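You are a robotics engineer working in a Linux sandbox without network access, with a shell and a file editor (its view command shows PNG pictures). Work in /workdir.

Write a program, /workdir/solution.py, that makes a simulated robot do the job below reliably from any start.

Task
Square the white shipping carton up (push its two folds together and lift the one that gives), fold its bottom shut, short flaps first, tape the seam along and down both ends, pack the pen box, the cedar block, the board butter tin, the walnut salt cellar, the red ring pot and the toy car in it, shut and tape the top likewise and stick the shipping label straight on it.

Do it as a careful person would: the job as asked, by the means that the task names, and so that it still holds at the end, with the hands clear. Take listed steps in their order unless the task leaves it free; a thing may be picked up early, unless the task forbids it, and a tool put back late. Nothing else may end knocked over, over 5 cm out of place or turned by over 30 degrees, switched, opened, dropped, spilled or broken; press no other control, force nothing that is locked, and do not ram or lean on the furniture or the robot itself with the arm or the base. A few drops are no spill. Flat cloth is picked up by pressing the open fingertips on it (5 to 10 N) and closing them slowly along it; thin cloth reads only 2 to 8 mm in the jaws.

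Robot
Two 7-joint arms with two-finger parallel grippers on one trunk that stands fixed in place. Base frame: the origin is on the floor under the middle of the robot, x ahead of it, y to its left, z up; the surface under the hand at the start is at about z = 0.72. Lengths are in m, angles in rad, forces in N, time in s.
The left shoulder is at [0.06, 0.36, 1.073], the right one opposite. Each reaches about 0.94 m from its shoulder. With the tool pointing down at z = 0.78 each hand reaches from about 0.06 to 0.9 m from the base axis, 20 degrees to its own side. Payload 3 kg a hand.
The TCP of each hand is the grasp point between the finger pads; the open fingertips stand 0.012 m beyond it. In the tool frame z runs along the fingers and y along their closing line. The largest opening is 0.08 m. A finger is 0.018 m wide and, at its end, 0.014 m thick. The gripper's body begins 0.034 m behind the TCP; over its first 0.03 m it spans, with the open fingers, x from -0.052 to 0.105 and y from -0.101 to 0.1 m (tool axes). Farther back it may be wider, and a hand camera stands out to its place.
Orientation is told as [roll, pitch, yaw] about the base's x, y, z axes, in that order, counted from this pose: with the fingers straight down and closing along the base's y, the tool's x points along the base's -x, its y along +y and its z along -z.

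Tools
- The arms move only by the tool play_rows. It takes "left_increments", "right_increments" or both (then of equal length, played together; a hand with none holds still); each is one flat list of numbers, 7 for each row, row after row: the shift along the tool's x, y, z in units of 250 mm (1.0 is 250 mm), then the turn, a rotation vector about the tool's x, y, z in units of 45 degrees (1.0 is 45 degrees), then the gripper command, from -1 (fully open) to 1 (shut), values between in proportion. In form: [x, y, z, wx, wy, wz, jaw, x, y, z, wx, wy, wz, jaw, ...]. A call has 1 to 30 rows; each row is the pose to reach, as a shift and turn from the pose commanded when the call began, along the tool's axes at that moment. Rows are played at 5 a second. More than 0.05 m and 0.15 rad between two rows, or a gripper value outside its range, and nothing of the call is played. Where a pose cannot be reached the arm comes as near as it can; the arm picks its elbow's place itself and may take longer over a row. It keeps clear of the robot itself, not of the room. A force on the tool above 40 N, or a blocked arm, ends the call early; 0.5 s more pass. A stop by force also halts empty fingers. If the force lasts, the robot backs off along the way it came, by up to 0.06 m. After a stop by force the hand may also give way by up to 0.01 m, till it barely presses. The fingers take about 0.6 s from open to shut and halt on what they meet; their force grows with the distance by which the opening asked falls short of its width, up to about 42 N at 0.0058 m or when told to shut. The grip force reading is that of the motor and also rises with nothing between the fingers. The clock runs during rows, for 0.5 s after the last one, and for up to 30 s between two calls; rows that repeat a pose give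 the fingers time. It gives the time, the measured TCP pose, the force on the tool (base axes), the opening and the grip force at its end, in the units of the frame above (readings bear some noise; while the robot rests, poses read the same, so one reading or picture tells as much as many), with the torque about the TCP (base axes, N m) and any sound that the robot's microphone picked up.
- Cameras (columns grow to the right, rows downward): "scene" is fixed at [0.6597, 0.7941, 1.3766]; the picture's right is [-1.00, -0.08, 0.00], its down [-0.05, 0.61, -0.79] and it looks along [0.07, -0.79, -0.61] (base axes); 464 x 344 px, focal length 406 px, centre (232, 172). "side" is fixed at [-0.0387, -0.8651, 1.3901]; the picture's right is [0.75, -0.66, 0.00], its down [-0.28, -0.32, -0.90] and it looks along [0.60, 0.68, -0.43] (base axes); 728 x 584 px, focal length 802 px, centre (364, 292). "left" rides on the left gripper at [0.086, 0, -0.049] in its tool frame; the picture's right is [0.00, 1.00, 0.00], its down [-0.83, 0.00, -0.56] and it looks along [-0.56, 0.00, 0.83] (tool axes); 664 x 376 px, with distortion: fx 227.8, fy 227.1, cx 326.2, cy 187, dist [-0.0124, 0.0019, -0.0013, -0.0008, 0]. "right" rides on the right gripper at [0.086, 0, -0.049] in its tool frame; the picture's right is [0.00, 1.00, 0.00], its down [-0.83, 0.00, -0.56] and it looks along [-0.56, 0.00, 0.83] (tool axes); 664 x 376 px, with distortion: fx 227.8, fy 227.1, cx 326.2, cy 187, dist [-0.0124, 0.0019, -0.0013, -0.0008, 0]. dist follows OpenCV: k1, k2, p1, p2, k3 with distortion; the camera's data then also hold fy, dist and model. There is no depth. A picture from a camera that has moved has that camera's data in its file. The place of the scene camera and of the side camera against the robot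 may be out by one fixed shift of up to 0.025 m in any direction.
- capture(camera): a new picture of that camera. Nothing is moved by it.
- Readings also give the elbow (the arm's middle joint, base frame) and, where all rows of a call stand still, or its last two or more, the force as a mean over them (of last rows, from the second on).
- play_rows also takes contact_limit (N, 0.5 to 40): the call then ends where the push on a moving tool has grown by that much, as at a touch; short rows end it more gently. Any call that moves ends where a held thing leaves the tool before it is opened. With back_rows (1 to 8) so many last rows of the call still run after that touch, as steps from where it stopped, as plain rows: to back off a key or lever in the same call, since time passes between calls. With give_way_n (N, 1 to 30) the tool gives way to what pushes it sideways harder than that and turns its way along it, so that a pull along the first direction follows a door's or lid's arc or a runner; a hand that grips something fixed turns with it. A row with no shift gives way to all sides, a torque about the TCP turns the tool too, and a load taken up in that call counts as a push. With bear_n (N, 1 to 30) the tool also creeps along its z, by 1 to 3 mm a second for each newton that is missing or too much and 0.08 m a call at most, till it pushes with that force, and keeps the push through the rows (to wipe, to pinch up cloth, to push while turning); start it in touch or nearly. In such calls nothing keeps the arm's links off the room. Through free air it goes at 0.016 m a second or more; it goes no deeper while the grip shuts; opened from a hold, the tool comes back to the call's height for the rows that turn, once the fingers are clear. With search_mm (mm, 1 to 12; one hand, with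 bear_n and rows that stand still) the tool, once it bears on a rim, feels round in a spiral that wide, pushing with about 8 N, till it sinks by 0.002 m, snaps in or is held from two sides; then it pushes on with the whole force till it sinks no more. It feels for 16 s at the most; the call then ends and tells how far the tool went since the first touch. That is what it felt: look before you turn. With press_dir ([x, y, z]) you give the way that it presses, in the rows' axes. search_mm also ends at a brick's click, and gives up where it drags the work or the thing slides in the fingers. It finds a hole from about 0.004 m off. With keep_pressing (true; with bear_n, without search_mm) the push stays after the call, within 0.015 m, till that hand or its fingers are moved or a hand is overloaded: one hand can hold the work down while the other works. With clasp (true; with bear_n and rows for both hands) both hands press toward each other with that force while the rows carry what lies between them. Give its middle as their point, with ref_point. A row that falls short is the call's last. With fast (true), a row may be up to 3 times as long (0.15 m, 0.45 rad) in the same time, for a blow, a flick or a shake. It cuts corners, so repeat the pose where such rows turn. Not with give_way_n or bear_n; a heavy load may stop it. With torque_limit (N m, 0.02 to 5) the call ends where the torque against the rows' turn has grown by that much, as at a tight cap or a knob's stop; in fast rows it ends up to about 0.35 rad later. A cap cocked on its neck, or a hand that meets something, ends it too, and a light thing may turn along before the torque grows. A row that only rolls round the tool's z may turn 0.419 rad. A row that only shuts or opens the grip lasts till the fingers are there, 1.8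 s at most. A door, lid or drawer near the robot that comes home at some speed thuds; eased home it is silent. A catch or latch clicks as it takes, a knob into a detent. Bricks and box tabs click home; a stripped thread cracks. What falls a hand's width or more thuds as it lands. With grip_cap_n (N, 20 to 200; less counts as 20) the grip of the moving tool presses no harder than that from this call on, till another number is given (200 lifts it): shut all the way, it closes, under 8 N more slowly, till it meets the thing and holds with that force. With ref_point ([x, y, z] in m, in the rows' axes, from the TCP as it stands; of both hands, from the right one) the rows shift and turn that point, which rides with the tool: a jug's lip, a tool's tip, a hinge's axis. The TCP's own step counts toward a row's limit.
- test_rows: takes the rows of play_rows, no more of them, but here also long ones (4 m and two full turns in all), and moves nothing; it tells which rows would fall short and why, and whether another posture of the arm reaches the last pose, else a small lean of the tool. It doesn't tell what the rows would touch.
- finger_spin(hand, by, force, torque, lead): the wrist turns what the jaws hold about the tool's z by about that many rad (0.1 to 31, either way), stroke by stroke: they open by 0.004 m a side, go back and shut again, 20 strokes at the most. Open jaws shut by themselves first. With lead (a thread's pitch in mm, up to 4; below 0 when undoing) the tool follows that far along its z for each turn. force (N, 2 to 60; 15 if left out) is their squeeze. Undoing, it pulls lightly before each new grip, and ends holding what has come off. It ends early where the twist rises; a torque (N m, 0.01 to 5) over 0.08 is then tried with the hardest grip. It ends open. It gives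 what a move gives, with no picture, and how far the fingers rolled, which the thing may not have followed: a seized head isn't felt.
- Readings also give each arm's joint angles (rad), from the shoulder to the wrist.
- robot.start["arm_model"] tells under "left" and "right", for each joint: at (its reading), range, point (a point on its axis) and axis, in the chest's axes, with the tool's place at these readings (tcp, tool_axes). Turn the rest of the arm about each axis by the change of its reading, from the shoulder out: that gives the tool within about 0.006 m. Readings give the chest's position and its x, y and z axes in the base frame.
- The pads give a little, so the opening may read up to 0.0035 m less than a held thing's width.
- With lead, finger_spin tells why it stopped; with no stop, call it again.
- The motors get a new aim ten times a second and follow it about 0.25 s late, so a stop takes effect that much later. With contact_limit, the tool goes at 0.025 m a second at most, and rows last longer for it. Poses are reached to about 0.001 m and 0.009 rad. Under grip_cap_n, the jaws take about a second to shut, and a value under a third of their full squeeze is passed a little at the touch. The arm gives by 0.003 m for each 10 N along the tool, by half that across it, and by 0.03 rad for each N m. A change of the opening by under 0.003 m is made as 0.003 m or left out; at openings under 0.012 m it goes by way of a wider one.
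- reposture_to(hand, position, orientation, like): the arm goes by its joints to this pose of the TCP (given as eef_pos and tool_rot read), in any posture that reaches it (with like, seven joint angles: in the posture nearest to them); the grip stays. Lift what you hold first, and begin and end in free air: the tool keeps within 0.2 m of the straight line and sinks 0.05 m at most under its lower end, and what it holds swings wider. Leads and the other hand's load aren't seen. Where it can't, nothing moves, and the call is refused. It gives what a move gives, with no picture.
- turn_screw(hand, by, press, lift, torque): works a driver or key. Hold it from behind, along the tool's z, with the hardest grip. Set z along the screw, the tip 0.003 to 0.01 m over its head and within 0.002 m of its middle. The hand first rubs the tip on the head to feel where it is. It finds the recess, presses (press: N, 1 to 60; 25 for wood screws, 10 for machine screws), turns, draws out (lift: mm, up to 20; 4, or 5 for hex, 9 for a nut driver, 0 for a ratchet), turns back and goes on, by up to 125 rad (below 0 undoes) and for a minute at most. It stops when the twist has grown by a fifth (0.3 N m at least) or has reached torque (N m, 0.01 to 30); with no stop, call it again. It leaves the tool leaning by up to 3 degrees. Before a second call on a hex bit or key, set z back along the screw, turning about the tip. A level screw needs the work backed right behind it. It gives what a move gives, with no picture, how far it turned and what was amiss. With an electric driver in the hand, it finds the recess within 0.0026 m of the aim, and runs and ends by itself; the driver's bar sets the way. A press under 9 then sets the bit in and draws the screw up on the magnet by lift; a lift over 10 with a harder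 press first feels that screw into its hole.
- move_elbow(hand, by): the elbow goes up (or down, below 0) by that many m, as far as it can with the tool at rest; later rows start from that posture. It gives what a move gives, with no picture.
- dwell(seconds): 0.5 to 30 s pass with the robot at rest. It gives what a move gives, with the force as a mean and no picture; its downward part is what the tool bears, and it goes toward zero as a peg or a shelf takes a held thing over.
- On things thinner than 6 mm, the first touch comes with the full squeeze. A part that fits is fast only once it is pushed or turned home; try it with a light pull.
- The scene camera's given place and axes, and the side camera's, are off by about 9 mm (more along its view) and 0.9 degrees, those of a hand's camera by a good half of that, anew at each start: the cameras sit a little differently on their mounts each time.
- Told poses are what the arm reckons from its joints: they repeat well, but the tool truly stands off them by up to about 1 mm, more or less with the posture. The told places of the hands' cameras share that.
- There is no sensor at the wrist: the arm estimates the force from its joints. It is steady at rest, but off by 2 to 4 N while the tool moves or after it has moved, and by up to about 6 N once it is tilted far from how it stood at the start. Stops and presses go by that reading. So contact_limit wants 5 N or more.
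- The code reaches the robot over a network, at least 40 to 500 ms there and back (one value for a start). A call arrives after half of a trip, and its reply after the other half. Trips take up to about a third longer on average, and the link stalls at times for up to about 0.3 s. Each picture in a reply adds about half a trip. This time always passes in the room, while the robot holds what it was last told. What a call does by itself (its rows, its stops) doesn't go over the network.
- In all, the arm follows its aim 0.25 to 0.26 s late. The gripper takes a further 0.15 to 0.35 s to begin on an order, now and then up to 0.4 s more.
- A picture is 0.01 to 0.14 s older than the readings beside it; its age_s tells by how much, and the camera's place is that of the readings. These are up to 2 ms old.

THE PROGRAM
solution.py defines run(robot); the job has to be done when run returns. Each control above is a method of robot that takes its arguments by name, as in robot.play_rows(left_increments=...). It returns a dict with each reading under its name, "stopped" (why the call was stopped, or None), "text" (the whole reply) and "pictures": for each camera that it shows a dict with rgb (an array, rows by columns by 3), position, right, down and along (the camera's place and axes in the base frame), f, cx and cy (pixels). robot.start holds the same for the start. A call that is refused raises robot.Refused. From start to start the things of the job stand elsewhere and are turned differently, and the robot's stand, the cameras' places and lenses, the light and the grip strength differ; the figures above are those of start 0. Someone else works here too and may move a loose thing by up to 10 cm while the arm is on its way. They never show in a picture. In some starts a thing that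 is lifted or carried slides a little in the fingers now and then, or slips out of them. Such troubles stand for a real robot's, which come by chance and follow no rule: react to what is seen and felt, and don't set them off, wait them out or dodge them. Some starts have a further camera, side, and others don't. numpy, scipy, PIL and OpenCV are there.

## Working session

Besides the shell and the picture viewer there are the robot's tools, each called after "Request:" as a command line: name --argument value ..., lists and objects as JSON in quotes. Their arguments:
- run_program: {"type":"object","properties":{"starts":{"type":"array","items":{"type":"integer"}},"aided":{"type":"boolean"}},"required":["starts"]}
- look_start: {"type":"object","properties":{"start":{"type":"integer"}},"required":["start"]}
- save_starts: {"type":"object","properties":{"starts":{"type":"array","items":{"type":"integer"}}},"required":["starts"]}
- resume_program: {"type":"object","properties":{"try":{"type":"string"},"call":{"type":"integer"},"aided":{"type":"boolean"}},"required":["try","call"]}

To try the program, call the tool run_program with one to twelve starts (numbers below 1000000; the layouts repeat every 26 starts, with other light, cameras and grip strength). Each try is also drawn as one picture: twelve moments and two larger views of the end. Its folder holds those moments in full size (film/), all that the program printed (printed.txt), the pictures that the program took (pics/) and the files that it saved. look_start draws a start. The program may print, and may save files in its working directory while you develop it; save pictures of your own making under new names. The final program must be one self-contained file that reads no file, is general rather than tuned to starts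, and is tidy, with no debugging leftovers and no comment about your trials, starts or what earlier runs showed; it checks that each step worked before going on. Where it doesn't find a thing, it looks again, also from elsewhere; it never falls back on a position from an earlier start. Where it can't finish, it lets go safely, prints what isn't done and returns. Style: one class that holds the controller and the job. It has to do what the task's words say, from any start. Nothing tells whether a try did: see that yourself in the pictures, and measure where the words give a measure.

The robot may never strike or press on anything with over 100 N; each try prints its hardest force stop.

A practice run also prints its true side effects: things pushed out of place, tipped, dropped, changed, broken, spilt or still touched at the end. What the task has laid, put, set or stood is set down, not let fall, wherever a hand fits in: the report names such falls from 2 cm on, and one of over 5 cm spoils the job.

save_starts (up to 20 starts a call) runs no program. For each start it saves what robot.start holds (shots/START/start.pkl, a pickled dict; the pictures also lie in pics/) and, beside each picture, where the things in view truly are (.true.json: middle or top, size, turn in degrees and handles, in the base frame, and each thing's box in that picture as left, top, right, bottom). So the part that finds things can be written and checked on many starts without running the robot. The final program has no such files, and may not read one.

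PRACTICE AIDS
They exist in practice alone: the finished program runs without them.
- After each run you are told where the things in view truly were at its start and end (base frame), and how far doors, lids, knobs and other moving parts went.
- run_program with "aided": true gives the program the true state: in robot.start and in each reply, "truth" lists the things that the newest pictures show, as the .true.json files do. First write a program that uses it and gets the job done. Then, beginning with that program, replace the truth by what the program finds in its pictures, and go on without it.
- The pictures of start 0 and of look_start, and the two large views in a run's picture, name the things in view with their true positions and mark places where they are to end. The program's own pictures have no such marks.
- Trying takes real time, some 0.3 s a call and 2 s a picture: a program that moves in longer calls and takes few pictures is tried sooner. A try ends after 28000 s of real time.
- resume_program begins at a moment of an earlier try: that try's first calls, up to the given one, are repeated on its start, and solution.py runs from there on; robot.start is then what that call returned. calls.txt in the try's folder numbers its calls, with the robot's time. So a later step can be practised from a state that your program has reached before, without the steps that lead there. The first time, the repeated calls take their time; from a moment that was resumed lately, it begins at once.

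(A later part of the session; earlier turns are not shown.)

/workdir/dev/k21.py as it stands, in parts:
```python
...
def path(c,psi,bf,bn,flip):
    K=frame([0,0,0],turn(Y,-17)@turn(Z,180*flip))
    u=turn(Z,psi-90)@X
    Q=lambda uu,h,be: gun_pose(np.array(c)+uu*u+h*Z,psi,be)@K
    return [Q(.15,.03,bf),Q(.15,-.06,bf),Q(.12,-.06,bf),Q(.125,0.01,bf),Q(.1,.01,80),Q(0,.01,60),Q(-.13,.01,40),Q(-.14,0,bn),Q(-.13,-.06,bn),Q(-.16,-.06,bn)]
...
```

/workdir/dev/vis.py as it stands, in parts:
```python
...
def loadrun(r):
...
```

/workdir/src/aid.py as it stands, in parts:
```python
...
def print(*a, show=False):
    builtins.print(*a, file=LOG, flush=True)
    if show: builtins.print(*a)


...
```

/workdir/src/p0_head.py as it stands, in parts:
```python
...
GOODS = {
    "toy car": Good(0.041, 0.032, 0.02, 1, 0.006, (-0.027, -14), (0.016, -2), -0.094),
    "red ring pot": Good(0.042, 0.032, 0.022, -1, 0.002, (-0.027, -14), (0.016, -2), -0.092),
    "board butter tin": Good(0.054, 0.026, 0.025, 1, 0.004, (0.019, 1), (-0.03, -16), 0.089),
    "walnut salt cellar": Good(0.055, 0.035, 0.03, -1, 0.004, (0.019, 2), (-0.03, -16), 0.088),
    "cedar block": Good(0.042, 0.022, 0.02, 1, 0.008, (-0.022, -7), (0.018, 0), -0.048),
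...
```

View /workdir/v/m.png

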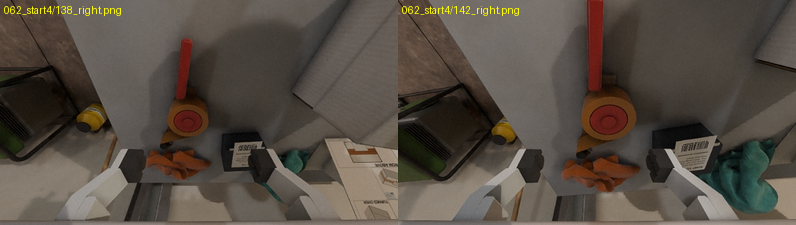

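```bash
cd /workdir
sed -n '/== pack-tin/,$p' runs/057_start0/log.txt | cut -c1-250; cd dev; cat > /tmp/q.py <<'E'
import sys; sys.path.insert(0,'/workdir/dev')
from vis import *
for s in (0,2,3,4,5,6,7,8,9,10):
    job,out=loadrun(f"057_start{s}")
    last={}
    for o in out:
        for n,t in o["T"].items():
            if n in GOODS or n in("red tape gun","label feeder"):
                c=np.array(t["centre"])
                if n in last and np.linalg.norm(c-last[n][0])>.004 and c[1]>.06 : print(s,n,last[n][1],last[n][0],"->",o["call"],c,t["yaw"])
                if n in last and n=="red tape gun" and np.linalg.norm(c-last[n][0])>.004: print(s,n,last[n][1],last[n][0],"->",o["call"],c,t["yaw"])
                last[n]=(c,o["call"])
E
python /tmp/q.py
```

```text
== pack-tin call=242 t=463 real=568
   spot board butter tin 1.0 [0.8038 0.274 ] -90.0 ([0.805, 0.273], -90.0)
[254 482s] picked | l [0.804,0.27,0.953] e0.2 F[0,0,0] g0.0532
   STOP 257 stopped in row 1 (left hand): the force on the tool changed by as much as was asked; the commanded pose now lies on the row's line 
[257 494s] down | l [0.697,-0.057,0.753] e0.0 F[-2,0,2] g0.0532
      T: tin [0.019, 0.029, 0.02] y-98.0 t1
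[263 501s] behind | l [0.649,-0.047,0.76] e0.5 F[-2,-1,3] g0.0046
      T: tin [0.018, 0.029, 0.019] y-98.0 t5
[266 507s] pushed | l [0.692,-0.056,0.751] e0.5 F[-2,-1,2] g0.0598
      T: tin [0.087, 0.033, 0.02] y-86.0 t0
   fit [ 0.6738 -0.0796] [-11.2, 90.1, 1.4, -1.0, 1.1, -0.1] 0.85
   true [ 0.674  -0.0795] -11 [0.3, -1.2, 0.9, 0.0]
== pack-cellar call=275 t=520 real=623
   spot walnut salt cellar 0.97 [0.8045 0.1801] -90.0 ([0.805, 0.179], -90.0)
[287 540s] picked | l [0.804,0.185,0.952] e1.5 F[0,0,0] g0.0000
[290 552s] down | l [0.688,-0.109,0.758] e0.5 F[0,-1,0] g0.0000
      T: cellar [0.817, 0.245, 0.753] y-88.0 t0
[296 559s] behind | l [0.64,-0.099,0.769] e0.9 F[-2,-1,1] g0.0000
      T: cellar [0.817, 0.245, 0.753] y-88.0 t0
[299 565s] pushed | l [0.682,-0.108,0.76] e0.2 F[-3,0,1] g0.0570
      T: cellar [0.817, 0.245, 0.753] y-88.0 t0
   fit [ 0.6738 -0.0789] [-11.3, 90.2, 0.9, -1.3, 1.0, 0.4] 0.89
   true [ 0.674  -0.0795] -11 [0.3, -1.2, 0.9, 0.0]
== pack-block call=308 t=577 real=665
   spot cedar block 0.74 [0.719 0.181] -93.2 ([0.72, 0.181], -93.0)
[320 596s] picked | l [0.718,0.174,0.951] e2.5 F[-2,-1,-1] g0.0416
[323 607s] down | l [0.657,-0.05,0.749] e0.4 F[-1,-1,2] g0.0416
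      T: block [-0.023, 0.034, 0.021] y-102.0 t7
[329 614s] behind | l [0.696,-0.057,0.756] e0.4 F[-1,-2,1] g0.0000
      T: block [-0.022, 0.034, 0.017] y-102.0 t6
[332 618s] pushed | l [0.67,-0.052,0.751] e0.4 F[1,-2,-1] g0.0000
      T: block [-0.045, 0.036, 0.018] y-105.0 t0
   fit [ 0.6744 -0.0795] [-11.1, 90.1, 1.4, -1.4, 1.0, -0.3] 0.79
   true [ 0.675  -0.0795] -11 [0.3, -1.5, 0.9, 0.0]
== pack-box call=341 t=630 real=714
   spot pen box 0.9 [0.8862 0.226 ] -88.5 ([0.887, 0.225], -89.0)
   STOP 349 stopped in row 1 (left hand): the force on the tool changed by as much as was asked; the commanded pose now lies on the row's line 
TROUBLE stopped in row 1 (left hand): the force on the tool changed by as much as was asked; the commanded pose now lies on the row's line, as far along as the tool got ['pack:988', 'pick:937', 'draw_nearer:926', 'move:236'] pack-box 349
[349 642s] trouble | l [0.848,0.246,0.794] e0.0 F[-3,-1,1] g0.0801
      T: 
      T: block [-0.045, 0.036, 0.018] y-105.0 t0; box [0.887, 0.225, 0.747] y-89.0 t0; car [-0.089, 0.037, 0.024] y-108.0 t0; cellar [0.818, 0.245, 0.753] y-88.0 t0; pot [-0.091, -0.027, 0.025] y-111.0 t0; shipping label [0.928, -0.304, 0.795] y-91.0
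      T: block [-0.045, 0.036, 0.018] y-105.0 t0; box [0.887, 0.225, 0.747] y-89.0 t0; car [-0.089, 0.037, 0.024] y-108.0 t0; cellar [0.818, 0.245, 0.753] y-88.0 t0; pot [-0.091, -0.027, 0.025] y-111.0 t0; shipping label [0.928, -0.304, 0.795] y-91.0
      T: block [-0.045, 0.036, 0.018] y-105.0 t0; box [0.887, 0.225, 0.747] y-89.0 t0; car [-0.089, 0.037, 0.024] y-108.0 t0; cellar [0.818, 0.245, 0.753] y-88.0 t0; pot [-0.091, -0.027, 0.025] y-111.0 t0; shipping label [0.928, -0.304, 0.795] y-91.0
== end call=353 t=642 real=724
0 walnut salt cellar 281 [0.805 0.179 0.753] -> 306 [0.817 0.245 0.753] -88.0
2 pen box 347 [0.887 0.225 0.747] -> 357 [0.801 0.224 0.747] -89.0
3 pen box 347 [0.908 0.206 0.747] -> 357 [0.802 0.217 0.747] -98.0
4 pen box 347 [0.887 0.225 0.747] -> 357 [0.802 0.223 0.747] -89.0
4 red tape gun 34 [ 0.802 -0.475  0.749] -> 488 [ 0.816 -0.478  0.749] -9.0
5 pen box 347 [0.929 0.218 0.747] -> 357 [0.802 0.223 0.747] -92.0
6 pen box 347 [0.86  0.211 0.747] -> 357 [0.801 0.215 0.747] -94.0
9 pen box 347 [0.887 0.225 0.747] -> 357 [0.803 0.222 0.747] -89.0
10 pen box 347 [0.887 0.225 0.747] -> 357 [0.801 0.223 0.747] -89.0
10 red tape gun 34 [ 0.77  -0.45   0.749] -> 488 [ 0.774 -0.45   0.749] 0.0
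```

```bash
cd /workdir; grep -lE "left the tool|thud" runs/*/printed.txt runs/*/log.txt; grep -B6 -A8 -E "left the tool" runs/048_start1/printed.txt | cut -c1-260 | head -40; cat dev/fake.py | head -70
```

```text
runs/048_start1/printed.txt
      T: cellar [0.088, -0.031, 0.026] y-96.0 t0
   fit [ 0.6776 -0.0811] [-10.2, 90.1, 1.2, 0.1, 1.0, -0.6] 0.86
   true [ 0.678 -0.081] -10 [0.6, 0.0, 0.7, -1.5]
   spot toy car 0.92 [0.6823 0.2261] -87.5 ([0.683, 0.227], -86.0)
[248 482s] picked | l [0.682,0.219,0.975] e1.3 F[-2,2,0] g0.0260
      249 ['heard: thud']
   STOP 249 stopped in row 7 (left hand): the held thing left the tool; the commanded pose is now the measured one 
TROUBLE stopped in row 7 (left hand): the held thing left the tool; the commanded pose is now the measured one ['pack:970', 'stow:941', 'travel:239', 'move:231']
[249 484s] trouble | l [0.682,0.03,0.973] e0.0 F[-1,2,1] g0.0180
      T: 
== end call=250 t=484 real=124
"""kinematic dry run of solution steps: python3 dev/fake.py [steps..]"""
import sys, glob, numpy as np, math
sys.path.insert(0, '/workdir/dev')
import kin
src = "".join(open(f).read() for f in sorted(glob.glob("/workdir/src/p[0-8]*.py")))
M = {}; exec(compile(src, "job", "exec"), M); globals().update({k: v for k, v in M.items() if not k.startswith("__")})
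class Fake(CartonPacker):
    def __init__(s):
        s.q = {h: kin.ARM[h].at.copy() for h in HANDS}; s.T = {h: kin.ARM[h].fk(s.q[h]) for h in HANDS}
        s.aimed = dict(s.T); s.opening = {h: .08 for h in HANDS}; s.sounds = []; s.correction = {h: np.eye(4) for h in HANDS}; s.bad = 0; s.verbose = False
        s.tube = on_table(.74, -.035, 0); s.shear = 2; s.flaps = {k: 0. for k in ((1, 0), (-1, 0), (0, 1), (0, -1))}
    def pose(s, h): return s.aimed[h]
    def force(s, h): return np.zeros(3)
    def gap(s, h): return max(s.opening[h], .022)
    def where(s):
        import traceback
        return [f"{f.name}:{f.lineno}" for f in traceback.extract_stack() if f.filename == "job" and f.name not in ("attempt", "move", "travel")]
    def play(s, rows, **o):
        for h, path in rows.items():
            A = kin.ARM[h]; worst = 0; mm = 9
            for T, g in path:
                s.q[h], (d, a) = A.ik(T, s.q[h], it=30); w = d + .1 * a
                m = min((s.q[h] - A.lo).min(), (A.hi - s.q[h]).min())
                if w > worst: worst, wq, wp = w, s.q[h].round(2), T[:3, 3].round(3)
                if m < mm: mm, mq = m, s.q[h].round(2)
                s.aimed[h], s.opening[h] = T, g
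            if worst > .002:
                s.bad += 1
                if s.verbose is not None: print("SHORT", h, round(worst, 3), wp, wq, s.where())
            elif s.verbose and (mm < .1 or mq[3] < .6): print("tight", h, mq, s.where())
    def reposture(s, h, T, p):
        s.q[h], (d, a) = kin.ARM[h].ik(T, POSTURES[p][h]); s.aimed[h] = T
        if d + .1 * a > .002: print("REPOSTURE SHORT", h, d, a, s.where())
    def capture(s, h): return None
    def st(s, *a, **k): pass
    gs = say = dbg = st
    label = (.924, -.32, -90)
    def spot(s, v, name, *a): return (1, on_table(*s.label)) if 'label' in name else (1, raised(on_table(*s.goods[name]), .015))
    goods = {'pen box': (.929, .218, -93), 'cedar block': (.759, .184, -97), 'board butter tin': (.85, .271, -94), 'walnut salt cellar': (.844, .177, -94), 'red ring pot': (.765, .278, -94), 'toy car': (.687, .233, -90)}
    def draw_nearer(s, g, n): super().draw_nearer(g, n); s.goods = {**s.goods, n: (.8, *s.goods[n][1:])}
    def fit_mounts(s, v): return [1]*8
    def find_flat(s): s.tube = getattr(s, "tube", on_table(.74, -.035, 0)); s.shear = getattr(s, "shear", 2)
    def see_box(s, *a): pass
    see_tube = see_box
    def find_gun(s): s.gun = on_table(.737, -.467, 0)
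if __name__ == "__main__":
    f = Fake(); f.verbose = True
    for n in sys.argv[1:] or f.STEPS:
        print("==", n); getattr(f, n.split("-")[0].rstrip("2"))(*[g for g in GOODS if n.endswith("-" + g.split()[-1])])
```

```bash
cd /workdir && ls -la src exp dev && wc -l src/*.py && cat build.py && cat src/p0_head.py src/p1_motion.py
```

```text
dev:
total 172
drwxr-xr-x  2 agent agent 4096 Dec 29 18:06 .
drwxr-xr-x 11 agent agent 4096 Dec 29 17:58 ..
-rw-r--r--  1 agent agent 6252 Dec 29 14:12 base.py
-rw-r--r--  1 agent agent 1241 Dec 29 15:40 boxtest.py
-rw-r--r--  1 agent agent 1421 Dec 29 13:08 cam.py
-rw-r--r--  1 agent agent  788 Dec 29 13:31 e1.py
-rw-r--r--  1 agent agent 1368 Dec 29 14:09 e10.py
-rw-r--r--  1 agent agent  974 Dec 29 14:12 e11.py
-rw-r--r--  1 agent agent 1438 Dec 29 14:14 e12.py
-rw-r--r--  1 agent agent  992 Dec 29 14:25 e13.py
-rw-r--r--  1 agent agent 1025 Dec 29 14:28 e14.py
-rw-r--r--  1 agent agent 1224 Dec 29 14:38 e15.py
-rw-r--r--  1 agent agent  768 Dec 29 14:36 e16.py
-rw-r--r--  1 agent agent 1928 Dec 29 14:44 e17.py
-rw-r--r--  1 agent agent  923 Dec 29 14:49 e18.py
-rw-r--r--  1 agent agent  847 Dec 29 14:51 e19.py
-rw-r--r--  1 agent agent 1424 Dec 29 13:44 e2.py
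-rw-r--r--  1 agent agent  862 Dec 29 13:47 e3.py
-rw-r--r--  1 agent agent  691 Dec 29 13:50 e4.py
-rw-r--r--  1 agent agent  918 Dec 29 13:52 e5.py
-rw-r--r--  1 agent agent 1378 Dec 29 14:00 e6.py
-rw-r--r--  1 agent agent 1000 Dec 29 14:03 e7.py
-rw-r--r--  1 agent agent 1536 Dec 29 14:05 e8.py
-rw-r--r--  1 agent agent 1188 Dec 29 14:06 e9.py
-rw-r--r--  1 agent agent 3035 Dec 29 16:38 fake.py
-rw-r--r--  1 agent agent 2923 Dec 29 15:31 fitsolid.py
-rw-r--r--  1 agent agent  928 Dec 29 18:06 gunview.py
-rw-r--r--  1 agent agent  936 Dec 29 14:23 k20.py
-rw-r--r--  1 agent agent 1009 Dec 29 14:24 k21.py
-rw-r--r--  1 agent agent  811 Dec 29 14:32 k22.py
-rw-r--r--  1 agent agent  690 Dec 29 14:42 k23.py
-rw-r--r--  1 agent agent  336 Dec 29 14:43 k24.py
-rw-r--r--  1 agent agent 2784 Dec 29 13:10 kin.py
-rw-r--r--  1 agent agent  878 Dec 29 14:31 lay.py
-rw-r--r--  1 agent agent 1079 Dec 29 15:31 over.py
-rw-r--r--  1 agent agent  492 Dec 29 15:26 shots.py
-rw-r--r--  1 agent agent 1262 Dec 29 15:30 spot.py
-rw-r--r--  1 agent agent 1446 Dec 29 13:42 t1.py
-rw-r--r--  1 agent agent  989 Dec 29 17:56 tapeviews.py
-rw-r--r--  1 agent agent 3211 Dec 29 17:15 vis.py
-rw-r--r--  1 agent agent 1364 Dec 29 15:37 wp.py
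-rw-r--r--  1 agent agent  429 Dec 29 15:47 wp2.py

exp:
total 28
drwxr-xr-x  2 agent agent 4096 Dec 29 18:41 .
drwxr-xr-x 11 agent agent 4096 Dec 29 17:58 ..
-rw-r--r--  1 agent agent  714 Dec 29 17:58 t1.py
-rw-r--r--  1 agent agent 1532 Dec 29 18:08 t2.py
-rw-r--r--  1 agent agent 2039 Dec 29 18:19 t3.py
-rw-r--r--  1 agent agent 1893 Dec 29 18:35 t4.py
-rw-r--r--  1 agent agent 2091 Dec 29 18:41 t5.py

src:
total 100
drwxr-xr-x  2 agent agent  4096 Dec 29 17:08 .
drwxr-xr-x 11 agent agent  4096 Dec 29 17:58 ..
-rw-r--r--  1 agent agent  7876 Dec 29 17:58 aid.py
-rw-r--r--  1 agent agent  6349 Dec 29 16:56 p0_head.py
-rw-r--r--  1 agent agent  5528 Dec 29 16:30 p1_motion.py
-rw-r--r--  1 agent agent  2827 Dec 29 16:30 p2_vision.py
-rw-r--r--  1 agent agent 18330 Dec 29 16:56 p2z_fit.py
-rw-r--r--  1 agent agent  5410 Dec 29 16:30 p3_job.py
-rw-r--r--  1 agent agent  4530 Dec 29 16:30 p4_job.py
-rw-r--r--  1 agent agent  4649 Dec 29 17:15 p5_job.py
-rw-r--r--  1 agent agent  4864 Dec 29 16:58 p6_job.py
-rw-r--r--  1 agent agent   490 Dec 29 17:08 p6z_dev.py
-rw-r--r--  1 agent agent  5064 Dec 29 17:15 p7_job.py
  148 src/aid.py
  157 src/p0_head.py
  114 src/p1_motion.py
   48 src/p2_vision.py
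  304 src/p2z_fit.py
   94 src/p3_job.py
   86 src/p4_job.py
   92 src/p5_job.py
   95 src/p6_job.py
   11 src/p6z_dev.py
   90 src/p7_job.py
 1239 total
#!/usr/bin/env python3
"""build.py [--final] [-r RUN FIRST] [-l LAST]"""
import sys, glob, base64, pickle
a = sys.argv[1:]
src = "".join(open(f).read() for f in sorted(glob.glob("/workdir/src/p[0-8]*.py")))
if "--final" in a:
    src += open("/workdir/src/p9_run.py").read()
else:
    state = first = last = None
    if "-r" in a:
        run, first = a[a.index("-r") + 1:a.index("-r") + 3]
        d = glob.glob(f"/workdir/runs/{int(run.split(':')[0]):03d}_start" + (run.split(':')[1] if ':' in run else '*'))[0]
        src_state = a[a.index("-s") + 1] if "-s" in a else first
        f = (glob.glob(f"{d}/**/state_{src_state}.pkl", recursive=True) or glob.glob(f"{d}/**/state_end.pkl", recursive=True))[0]
        raw = open(f, "rb").read(); state = base64.b64encode(raw).decode()
        print("resume", d.split("/")[-1], "call", pickle.loads(raw)["calls"])
    if "-l" in a: last = a[a.index("-l") + 1]
    src += open("/workdir/src/aid.py").read() + f"\nSTATE, FIRST, LAST, WATCH = {state!r}, {first!r}, {last!r}, {(a[a.index('-w') + 1].split(',') if '-w' in a else [])!r}\n"
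    code = a[a.index('-c') + 1] if '-c' in a else open(a[a.index('-x') + 1]).read() if '-x' in a else ''
    src += f"CODE, ONLY = {code!r}, {'-x' in a}\n"
compile(src, "solution.py", "exec")
open("/workdir/solution.py", "w").write(src)
"""Erect a flat shipping carton, tape its bottom, pack six goods, tape its top and label it.

Poses are 4 x 4 matrices in the base frame; lengths are in metres and angles in degrees.
A box frame lies on the table under the box's middle, with x along the seam.
"""
import itertools
import math
from collections import namedtuple
from types import SimpleNamespace

import cv2
import numpy as np
from scipy.optimize import least_squares
from scipy.spatial.transform import Rotation

X, Y, Z = np.eye(3)
DOWN = np.diag([-1.0, 1.0, -1.0])
HANDS = ("left", "right")
SIDE = {"left": 1, "right": -1}
TABLE = 0.72
SHOULDER = np.array([0.06, 0.36])  # the left one
FINGERTIP = 0.012  # beyond the TCP

# The carton: hinge lines from its middle, flap length and board thickness.
HALF_LENGTH, HALF_WIDTH = 0.122, 0.087
LONG_HINGE, SHORT_HINGE, FLAP, BOARD = 0.051, 0.047, 0.086, 0.0035
FLAPS = [(0, -1), (1, 0), (0, 1), (-1, 0)]  # each is named by the way from the box's middle to its wall

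# Where the box stands while it is shut and taped (x, y, heading): the gun's whole path is in reach there.
WORKPLACE = (0.67, -0.078, -11)
LABEL_PLACE = (0.67, 0.0, 4)  # there the box leaves room for the hand at the label feeder

FLOOR = 0.0075  # of the upright box, above the table
BOARD_TOP = 0.015  # of the order board

# The goods in packing order. Width between the jaws, height and height of the grasp; the row across the box and the
# offset from the jaws toward that row's wall; then places along the seam: where the jaws set it down and where they
# get behind it, each with the hand's lean, and where it is pushed to.
Good = namedtuple("Good", "width height grasp row offset down behind goal")
GOODS = {
    "toy car": Good(0.041, 0.032, 0.02, 1, 0.006, (-0.027, -14), (0.016, -2), -0.094),
    "red ring pot": Good(0.042, 0.032, 0.022, -1, 0.002, (-0.027, -14), (0.016, -2), -0.092),
    "board butter tin": Good(0.054, 0.026, 0.025, 1, 0.004, (0.019, 1), (-0.03, -16), 0.089),
    "walnut salt cellar": Good(0.055, 0.035, 0.03, -1, 0.004, (0.019, 2), (-0.03, -16), 0.088),
    "cedar block": Good(0.042, 0.022, 0.02, 1, 0.008, (-0.022, -7), (0.018, 0), -0.048),
    "pen box": Good(0.04, 0.024, 0.026, -1, -0.026, (0.008, -4), None, 0.008),
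}

# Arm postures from which the two-handed moves stay clear of the joint limits.
POSTURES = {
    "ready": {"left": [0.2, 0.1, 0.1, 2.0, 0.0, 1.0, 0.3], "right": [0.2, 0.1, 0.1, 2.0, 0.0, 1.0, 0.3]},
    "hold flap": {"left": [0.66, 1.0, 0.32, 1.81, -2.25, 1.33, -0.44]},
    "clasp": {"left": [-0.1, 0.9, 0.5, 1.67, 1.2, 0.8, 0.2], "right": [-0.1, 0.8, 0.1, 1.7, 1.3, 1.2, 0.1]},
    "turn over": {"left": [0.1, 1.0, 0.2, 1.1, 1.0, 1.4, -2.1], "right": [-0.4, 0.4, 0.4, 2.2, 1.5, 0.9, -2.5]},
    "label": {"right": [-0.88, 0.89, 1.0, 1.85, -2.53, 0.47, 0.33]},
}

# Where the left hand looks at the flat carton from: target x and y, azimuth, slant, distance. The right mirrors it.
CALIBRATION_VIEWS = [(0.74, 0.16, 180, 32, 0.33), (0.74, 0.06, 135, 50, 0.37), (0.70, 0.06, 90, 42, 0.35),
                     (0.68, 0.16, 135, 15, 0.34)]

# Colours as ranges of logarithms against the carton's white: lightness, red over green, green over blue.
TONES = {
    "red": [(-1.9, -0.15), (0.6, 1.7), (-0.1, 0.4)], "tape": [(-1.55, -0.05), (0.23, 0.6), (0.25, 0.9)],
    "green": [(-1.9, -0.45), (-0.7, -0.03), (0.0, 0.45)], "blue": [(-1.6, 0.1), (-0.7, -0.04), (-0.9, -0.16)],
    "yellow": [(-1.2, 0.4), (-0.02, 0.38), (0.5, 2.0)], "cedar": [(-1.35, 0.0), (0.32, 0.72), (0.03, 0.42)],
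    "walnut": [(-1.8, -0.8), (0.15, 0.45), (0.05, 0.4)], "maple": [(-0.5, 0.4), (0.03, 0.25), (0.17, 0.39)],
    "paper": [(-0.5, 0.5), (-0.11, 0.11), (-0.13, 0.13)], "black": [(-1.9, -0.65), (-0.17, 0.07), (-0.22, 0.06)],
}

# The solids by which a thing is known, from the lowest: colour, length, width (0 if round), middle, bottom and top.
SOLIDS = {
    "pen box": [("green", 0.148, 0.037, 0, 0, 0, 0.025)],
    "cedar block": [("cedar", 0.023, 0.041, 0.0235, 0, 0, 0.022), ("cedar", 0.023, 0.041, -0.0235, 0, 0, 0.022)],
    "board butter tin": [("yellow", 0.047, 0, 0, 0, 0.026, 0.026)],
    "walnut salt cellar": [("walnut", 0.051, 0, 0, 0, 0, 0.024), ("maple", 0.0545, 0, 0, 0, 0.024, 0.033)],
    "red ring pot": [("red", 0.04, 0, 0, 0, 0.004, 0.028)],
    "toy car": [("blue", 0.082, 0.025, 0, 0, 0.014, 0.018), ("blue", 0.041, 0.025, -0.0085, 0, 0.018, 0.032)],
    "tape gun": [("red", 0.129, 0.018, -0.0545, 0, 0.015, 0.042), ("tape", 0.108, 0, 0.072, 0.0265, 0.012, 0.054),
                 ("red", 0.0735, 0, 0.071, 0.0265, 0.053, 0.053)],
    "shipping label": [("black", 0.12, 0.118, 0, 0.026, 0, 0.074), ("paper", 0.076, 0.115, 0, 0, 0.0755, 0.0755)],
}


class Trouble(Exception):
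    """A step did not work."""


def unit(v):
    v = np.asarray(v, float)
    return v / np.linalg.norm(v)


def sin(deg):
    return np.sin(np.radians(deg))


def cos(deg):
    return np.cos(np.radians(deg))


def turn(axis, deg):
    return Rotation.from_rotvec(unit(axis) * math.radians(deg)).as_matrix()


def frame(p=(0, 0, 0), R=np.eye(3)):
    T = np.eye(4)
    T[:3, :3], T[:3, 3] = R, p
    return T


def on_table(x, y, yaw):
    return frame([x, y, TABLE], turn(Z, yaw))


def heading(T):
    return math.degrees(math.atan2(T[1, 0], T[0, 0]))


def wrap(deg, period=360):
    return (deg + period / 2) % period - period / 2


def shifted(T, d):
    return frame(T[:3, 3] + d, T[:3, :3])


def raised(T, h):
    return shifted(T, h * Z)


def apply(T, points):
    return np.asarray(points, float) @ T[:3, :3].T + T[:3, 3]


def aim(z, x):
    """The tool axes with the fingers along z and the camera toward x."""
    z = unit(z)
    y = unit(np.cross(z, x))
    return np.column_stack([np.cross(y, z), y, z])


def blend(A, B, t):
    w = Rotation.from_matrix(A[:3, :3].T @ B[:3, :3]).as_rotvec()
    return frame(A[:3, 3] + t * (B[:3, 3] - A[:3, 3]), A[:3, :3] @ Rotation.from_rotvec(w * t).as_matrix())


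def apart(A, B):
    """Distance and angle between two poses."""
    angle = Rotation.from_matrix(A[:3, :3].T @ B[:3, :3]).magnitude()
    return np.linalg.norm(A[:3, 3] - B[:3, 3]), math.degrees(angle)


HAND_CAMERA = frame([0.086, 0, -0.049], np.column_stack([Y, -unit([0.83, 0, 0.56]), unit([-0.56, 0, 0.83])]))
PARKED = {"left": frame([0.52, 0.28, 1.06], DOWN), "right": frame([0.52, -0.40, 1.06], DOWN)}


class CartonPacker:
    """The controller of both arms and the packing job."""
    taped = False

    def __init__(self, robot):
        self.robot = robot
        self.readings = dict(robot.start)
        self.aimed = {hand: self.pose(hand) for hand in HANDS}
        self.opening = {hand: 0.08 for hand in HANDS}
        self.sounds = []
        self.correction = {hand: np.eye(4) for hand in HANDS}
        self.white = {}

    # ------------------------------------------------------------------ motion

    def call(self, control, **arguments):
        try:
            reply = getattr(self.robot, control)(**arguments)
        except self.robot.Refused as refusal:
            raise Trouble(f"{control} was refused: {refusal}") from refusal
        self.readings.update(reply)
        self.sounds += [line for line in reply["text"].splitlines() if line.startswith("heard")]
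        return reply

    def pose(self, hand):
        R = Rotation.from_euler("xyz", self.readings[hand + "_tool_rot"]).as_matrix() @ DOWN
        return frame(self.readings[hand + "_eef_pos"], R)

    def force(self, hand):
        return np.array(self.readings[hand + "_wrist_force"])

    def gap(self, hand):
        return self.readings[hand + "_finger_gap"]

    def play(self, rows, **options):
        """Play rows of (pose, opening) for each hand. Returns why they ended early, or None."""
        count = len(next(iter(rows.values())))
        for first in range(0, count, 30):
            arguments = {}
            for hand, path in rows.items():
                start, numbers = np.linalg.inv(self.aimed[hand]), []
                for T, opening in path[first:first + 30]:
                    step = start @ T
                    numbers += [*(step[:3, 3] / 0.25), *(Rotation.from_matrix(step[:3, :3]).as_rotvec() * 4 / math.pi),
                                np.clip(1 - opening / 0.04, -1, 1)]
                    self.aimed[hand], self.opening[hand] = T, opening
                arguments[hand + "_increments"] = [float(n) for n in numbers]
            stop = self.call("play_rows", **arguments, **options)["stopped"]
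            for hand in rows:
                distance, angle = apart(self.aimed[hand], self.pose(hand))
                if stop or distance > 0.006 + 0.0007 * np.linalg.norm(self.force(hand)) or angle > 9:
                    self.aimed[hand] = self.pose(hand)
                    stop = stop or f"the {hand} hand fell short by {distance:.3f} m and {angle:.0f} degrees"
            if stop:
                return stop
        return None

    def attempt(self, left=None, right=None, pace=0.045, twist=8.0, **options):
        """Take the hands in step through waypoints: each a pose, or a pose with the opening to have there."""
        ways = {hand: way if isinstance(way, list) else [way]
                for hand, way in zip(HANDS, (left, right)) if way is not None}
        rows = {hand: [(self.aimed[hand], self.opening[hand])] for hand in ways}
        for leg in range(max(map(len, ways.values()))):
            goals, count = {}, 1
            for hand, way in ways.items():
                goal = way[min(leg, len(way) - 1)]
                goals[hand] = goal if isinstance(goal, tuple) else (goal, rows[hand][-1][1])
                distance, angle = apart(rows[hand][-1][0], goals[hand][0])
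                count = max(count, math.ceil(distance / pace), math.ceil(angle / twist))
            for hand, (T, opening) in goals.items():
                T0, opening0 = rows[hand][-1]
                rows[hand] += [(blend(T0, T, t), opening0 + t * (opening - opening0))
                               for t in np.arange(1, count + 1) / count]
        return self.play({hand: path[1:] for hand, path in rows.items()}, **options)

    def move(self, left=None, right=None, **options):
        stop = self.attempt(left, right, **options)
        if stop:
            raise Trouble(stop)

    def travel(self, left=None, right=None, **options):
        """A move that begins in free air, where the hands stand just as they were told."""
        for hand, way in zip(HANDS, (left, right)):
            distance, angle = apart(self.aimed[hand], self.pose(hand))
            if way is not None and (distance > 0.003 or angle > 2.5):
                self.aimed[hand] = self.pose(hand)
        self.move(left, right, **options)

    def grip(self, hand, opening, **options):
        self.play({hand: [(self.aimed[hand], opening)] * 2}, **options)
        return self.gap(hand)

    def reposture(self, hand, T, posture):
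        angles = Rotation.from_matrix(T[:3, :3] @ DOWN).as_euler("xyz")
        stop = self.call("reposture_to", hand=hand, position=T[:3, 3].tolist(), orientation=angles.tolist(),
                         like=POSTURES[posture][hand])["stopped"]
        self.aimed[hand] = self.pose(hand) if stop else T
        if stop:
            raise Trouble(stop)

    def rise(self, *hands, height=1.05):
        self.travel(**{hand: raised(self.aimed[hand], max(0.0, height - self.aimed[hand][2, 3])) for hand in hands})

    def park(self, *hands):
        """Straight up, then out of the other hand's way with open jaws."""
        self.travel(**{hand: [raised(self.aimed[hand], max(0.0, 1.05 - self.aimed[hand][2, 3])), (PARKED[hand], 0.08)]
                       for hand in hands})

    def reset(self, *hands):
        """Park the hands with their arms in the usual posture."""
        for hand in hands:
            self.rise(hand)
            self.reposture(hand, PARKED[hand], "ready")
```

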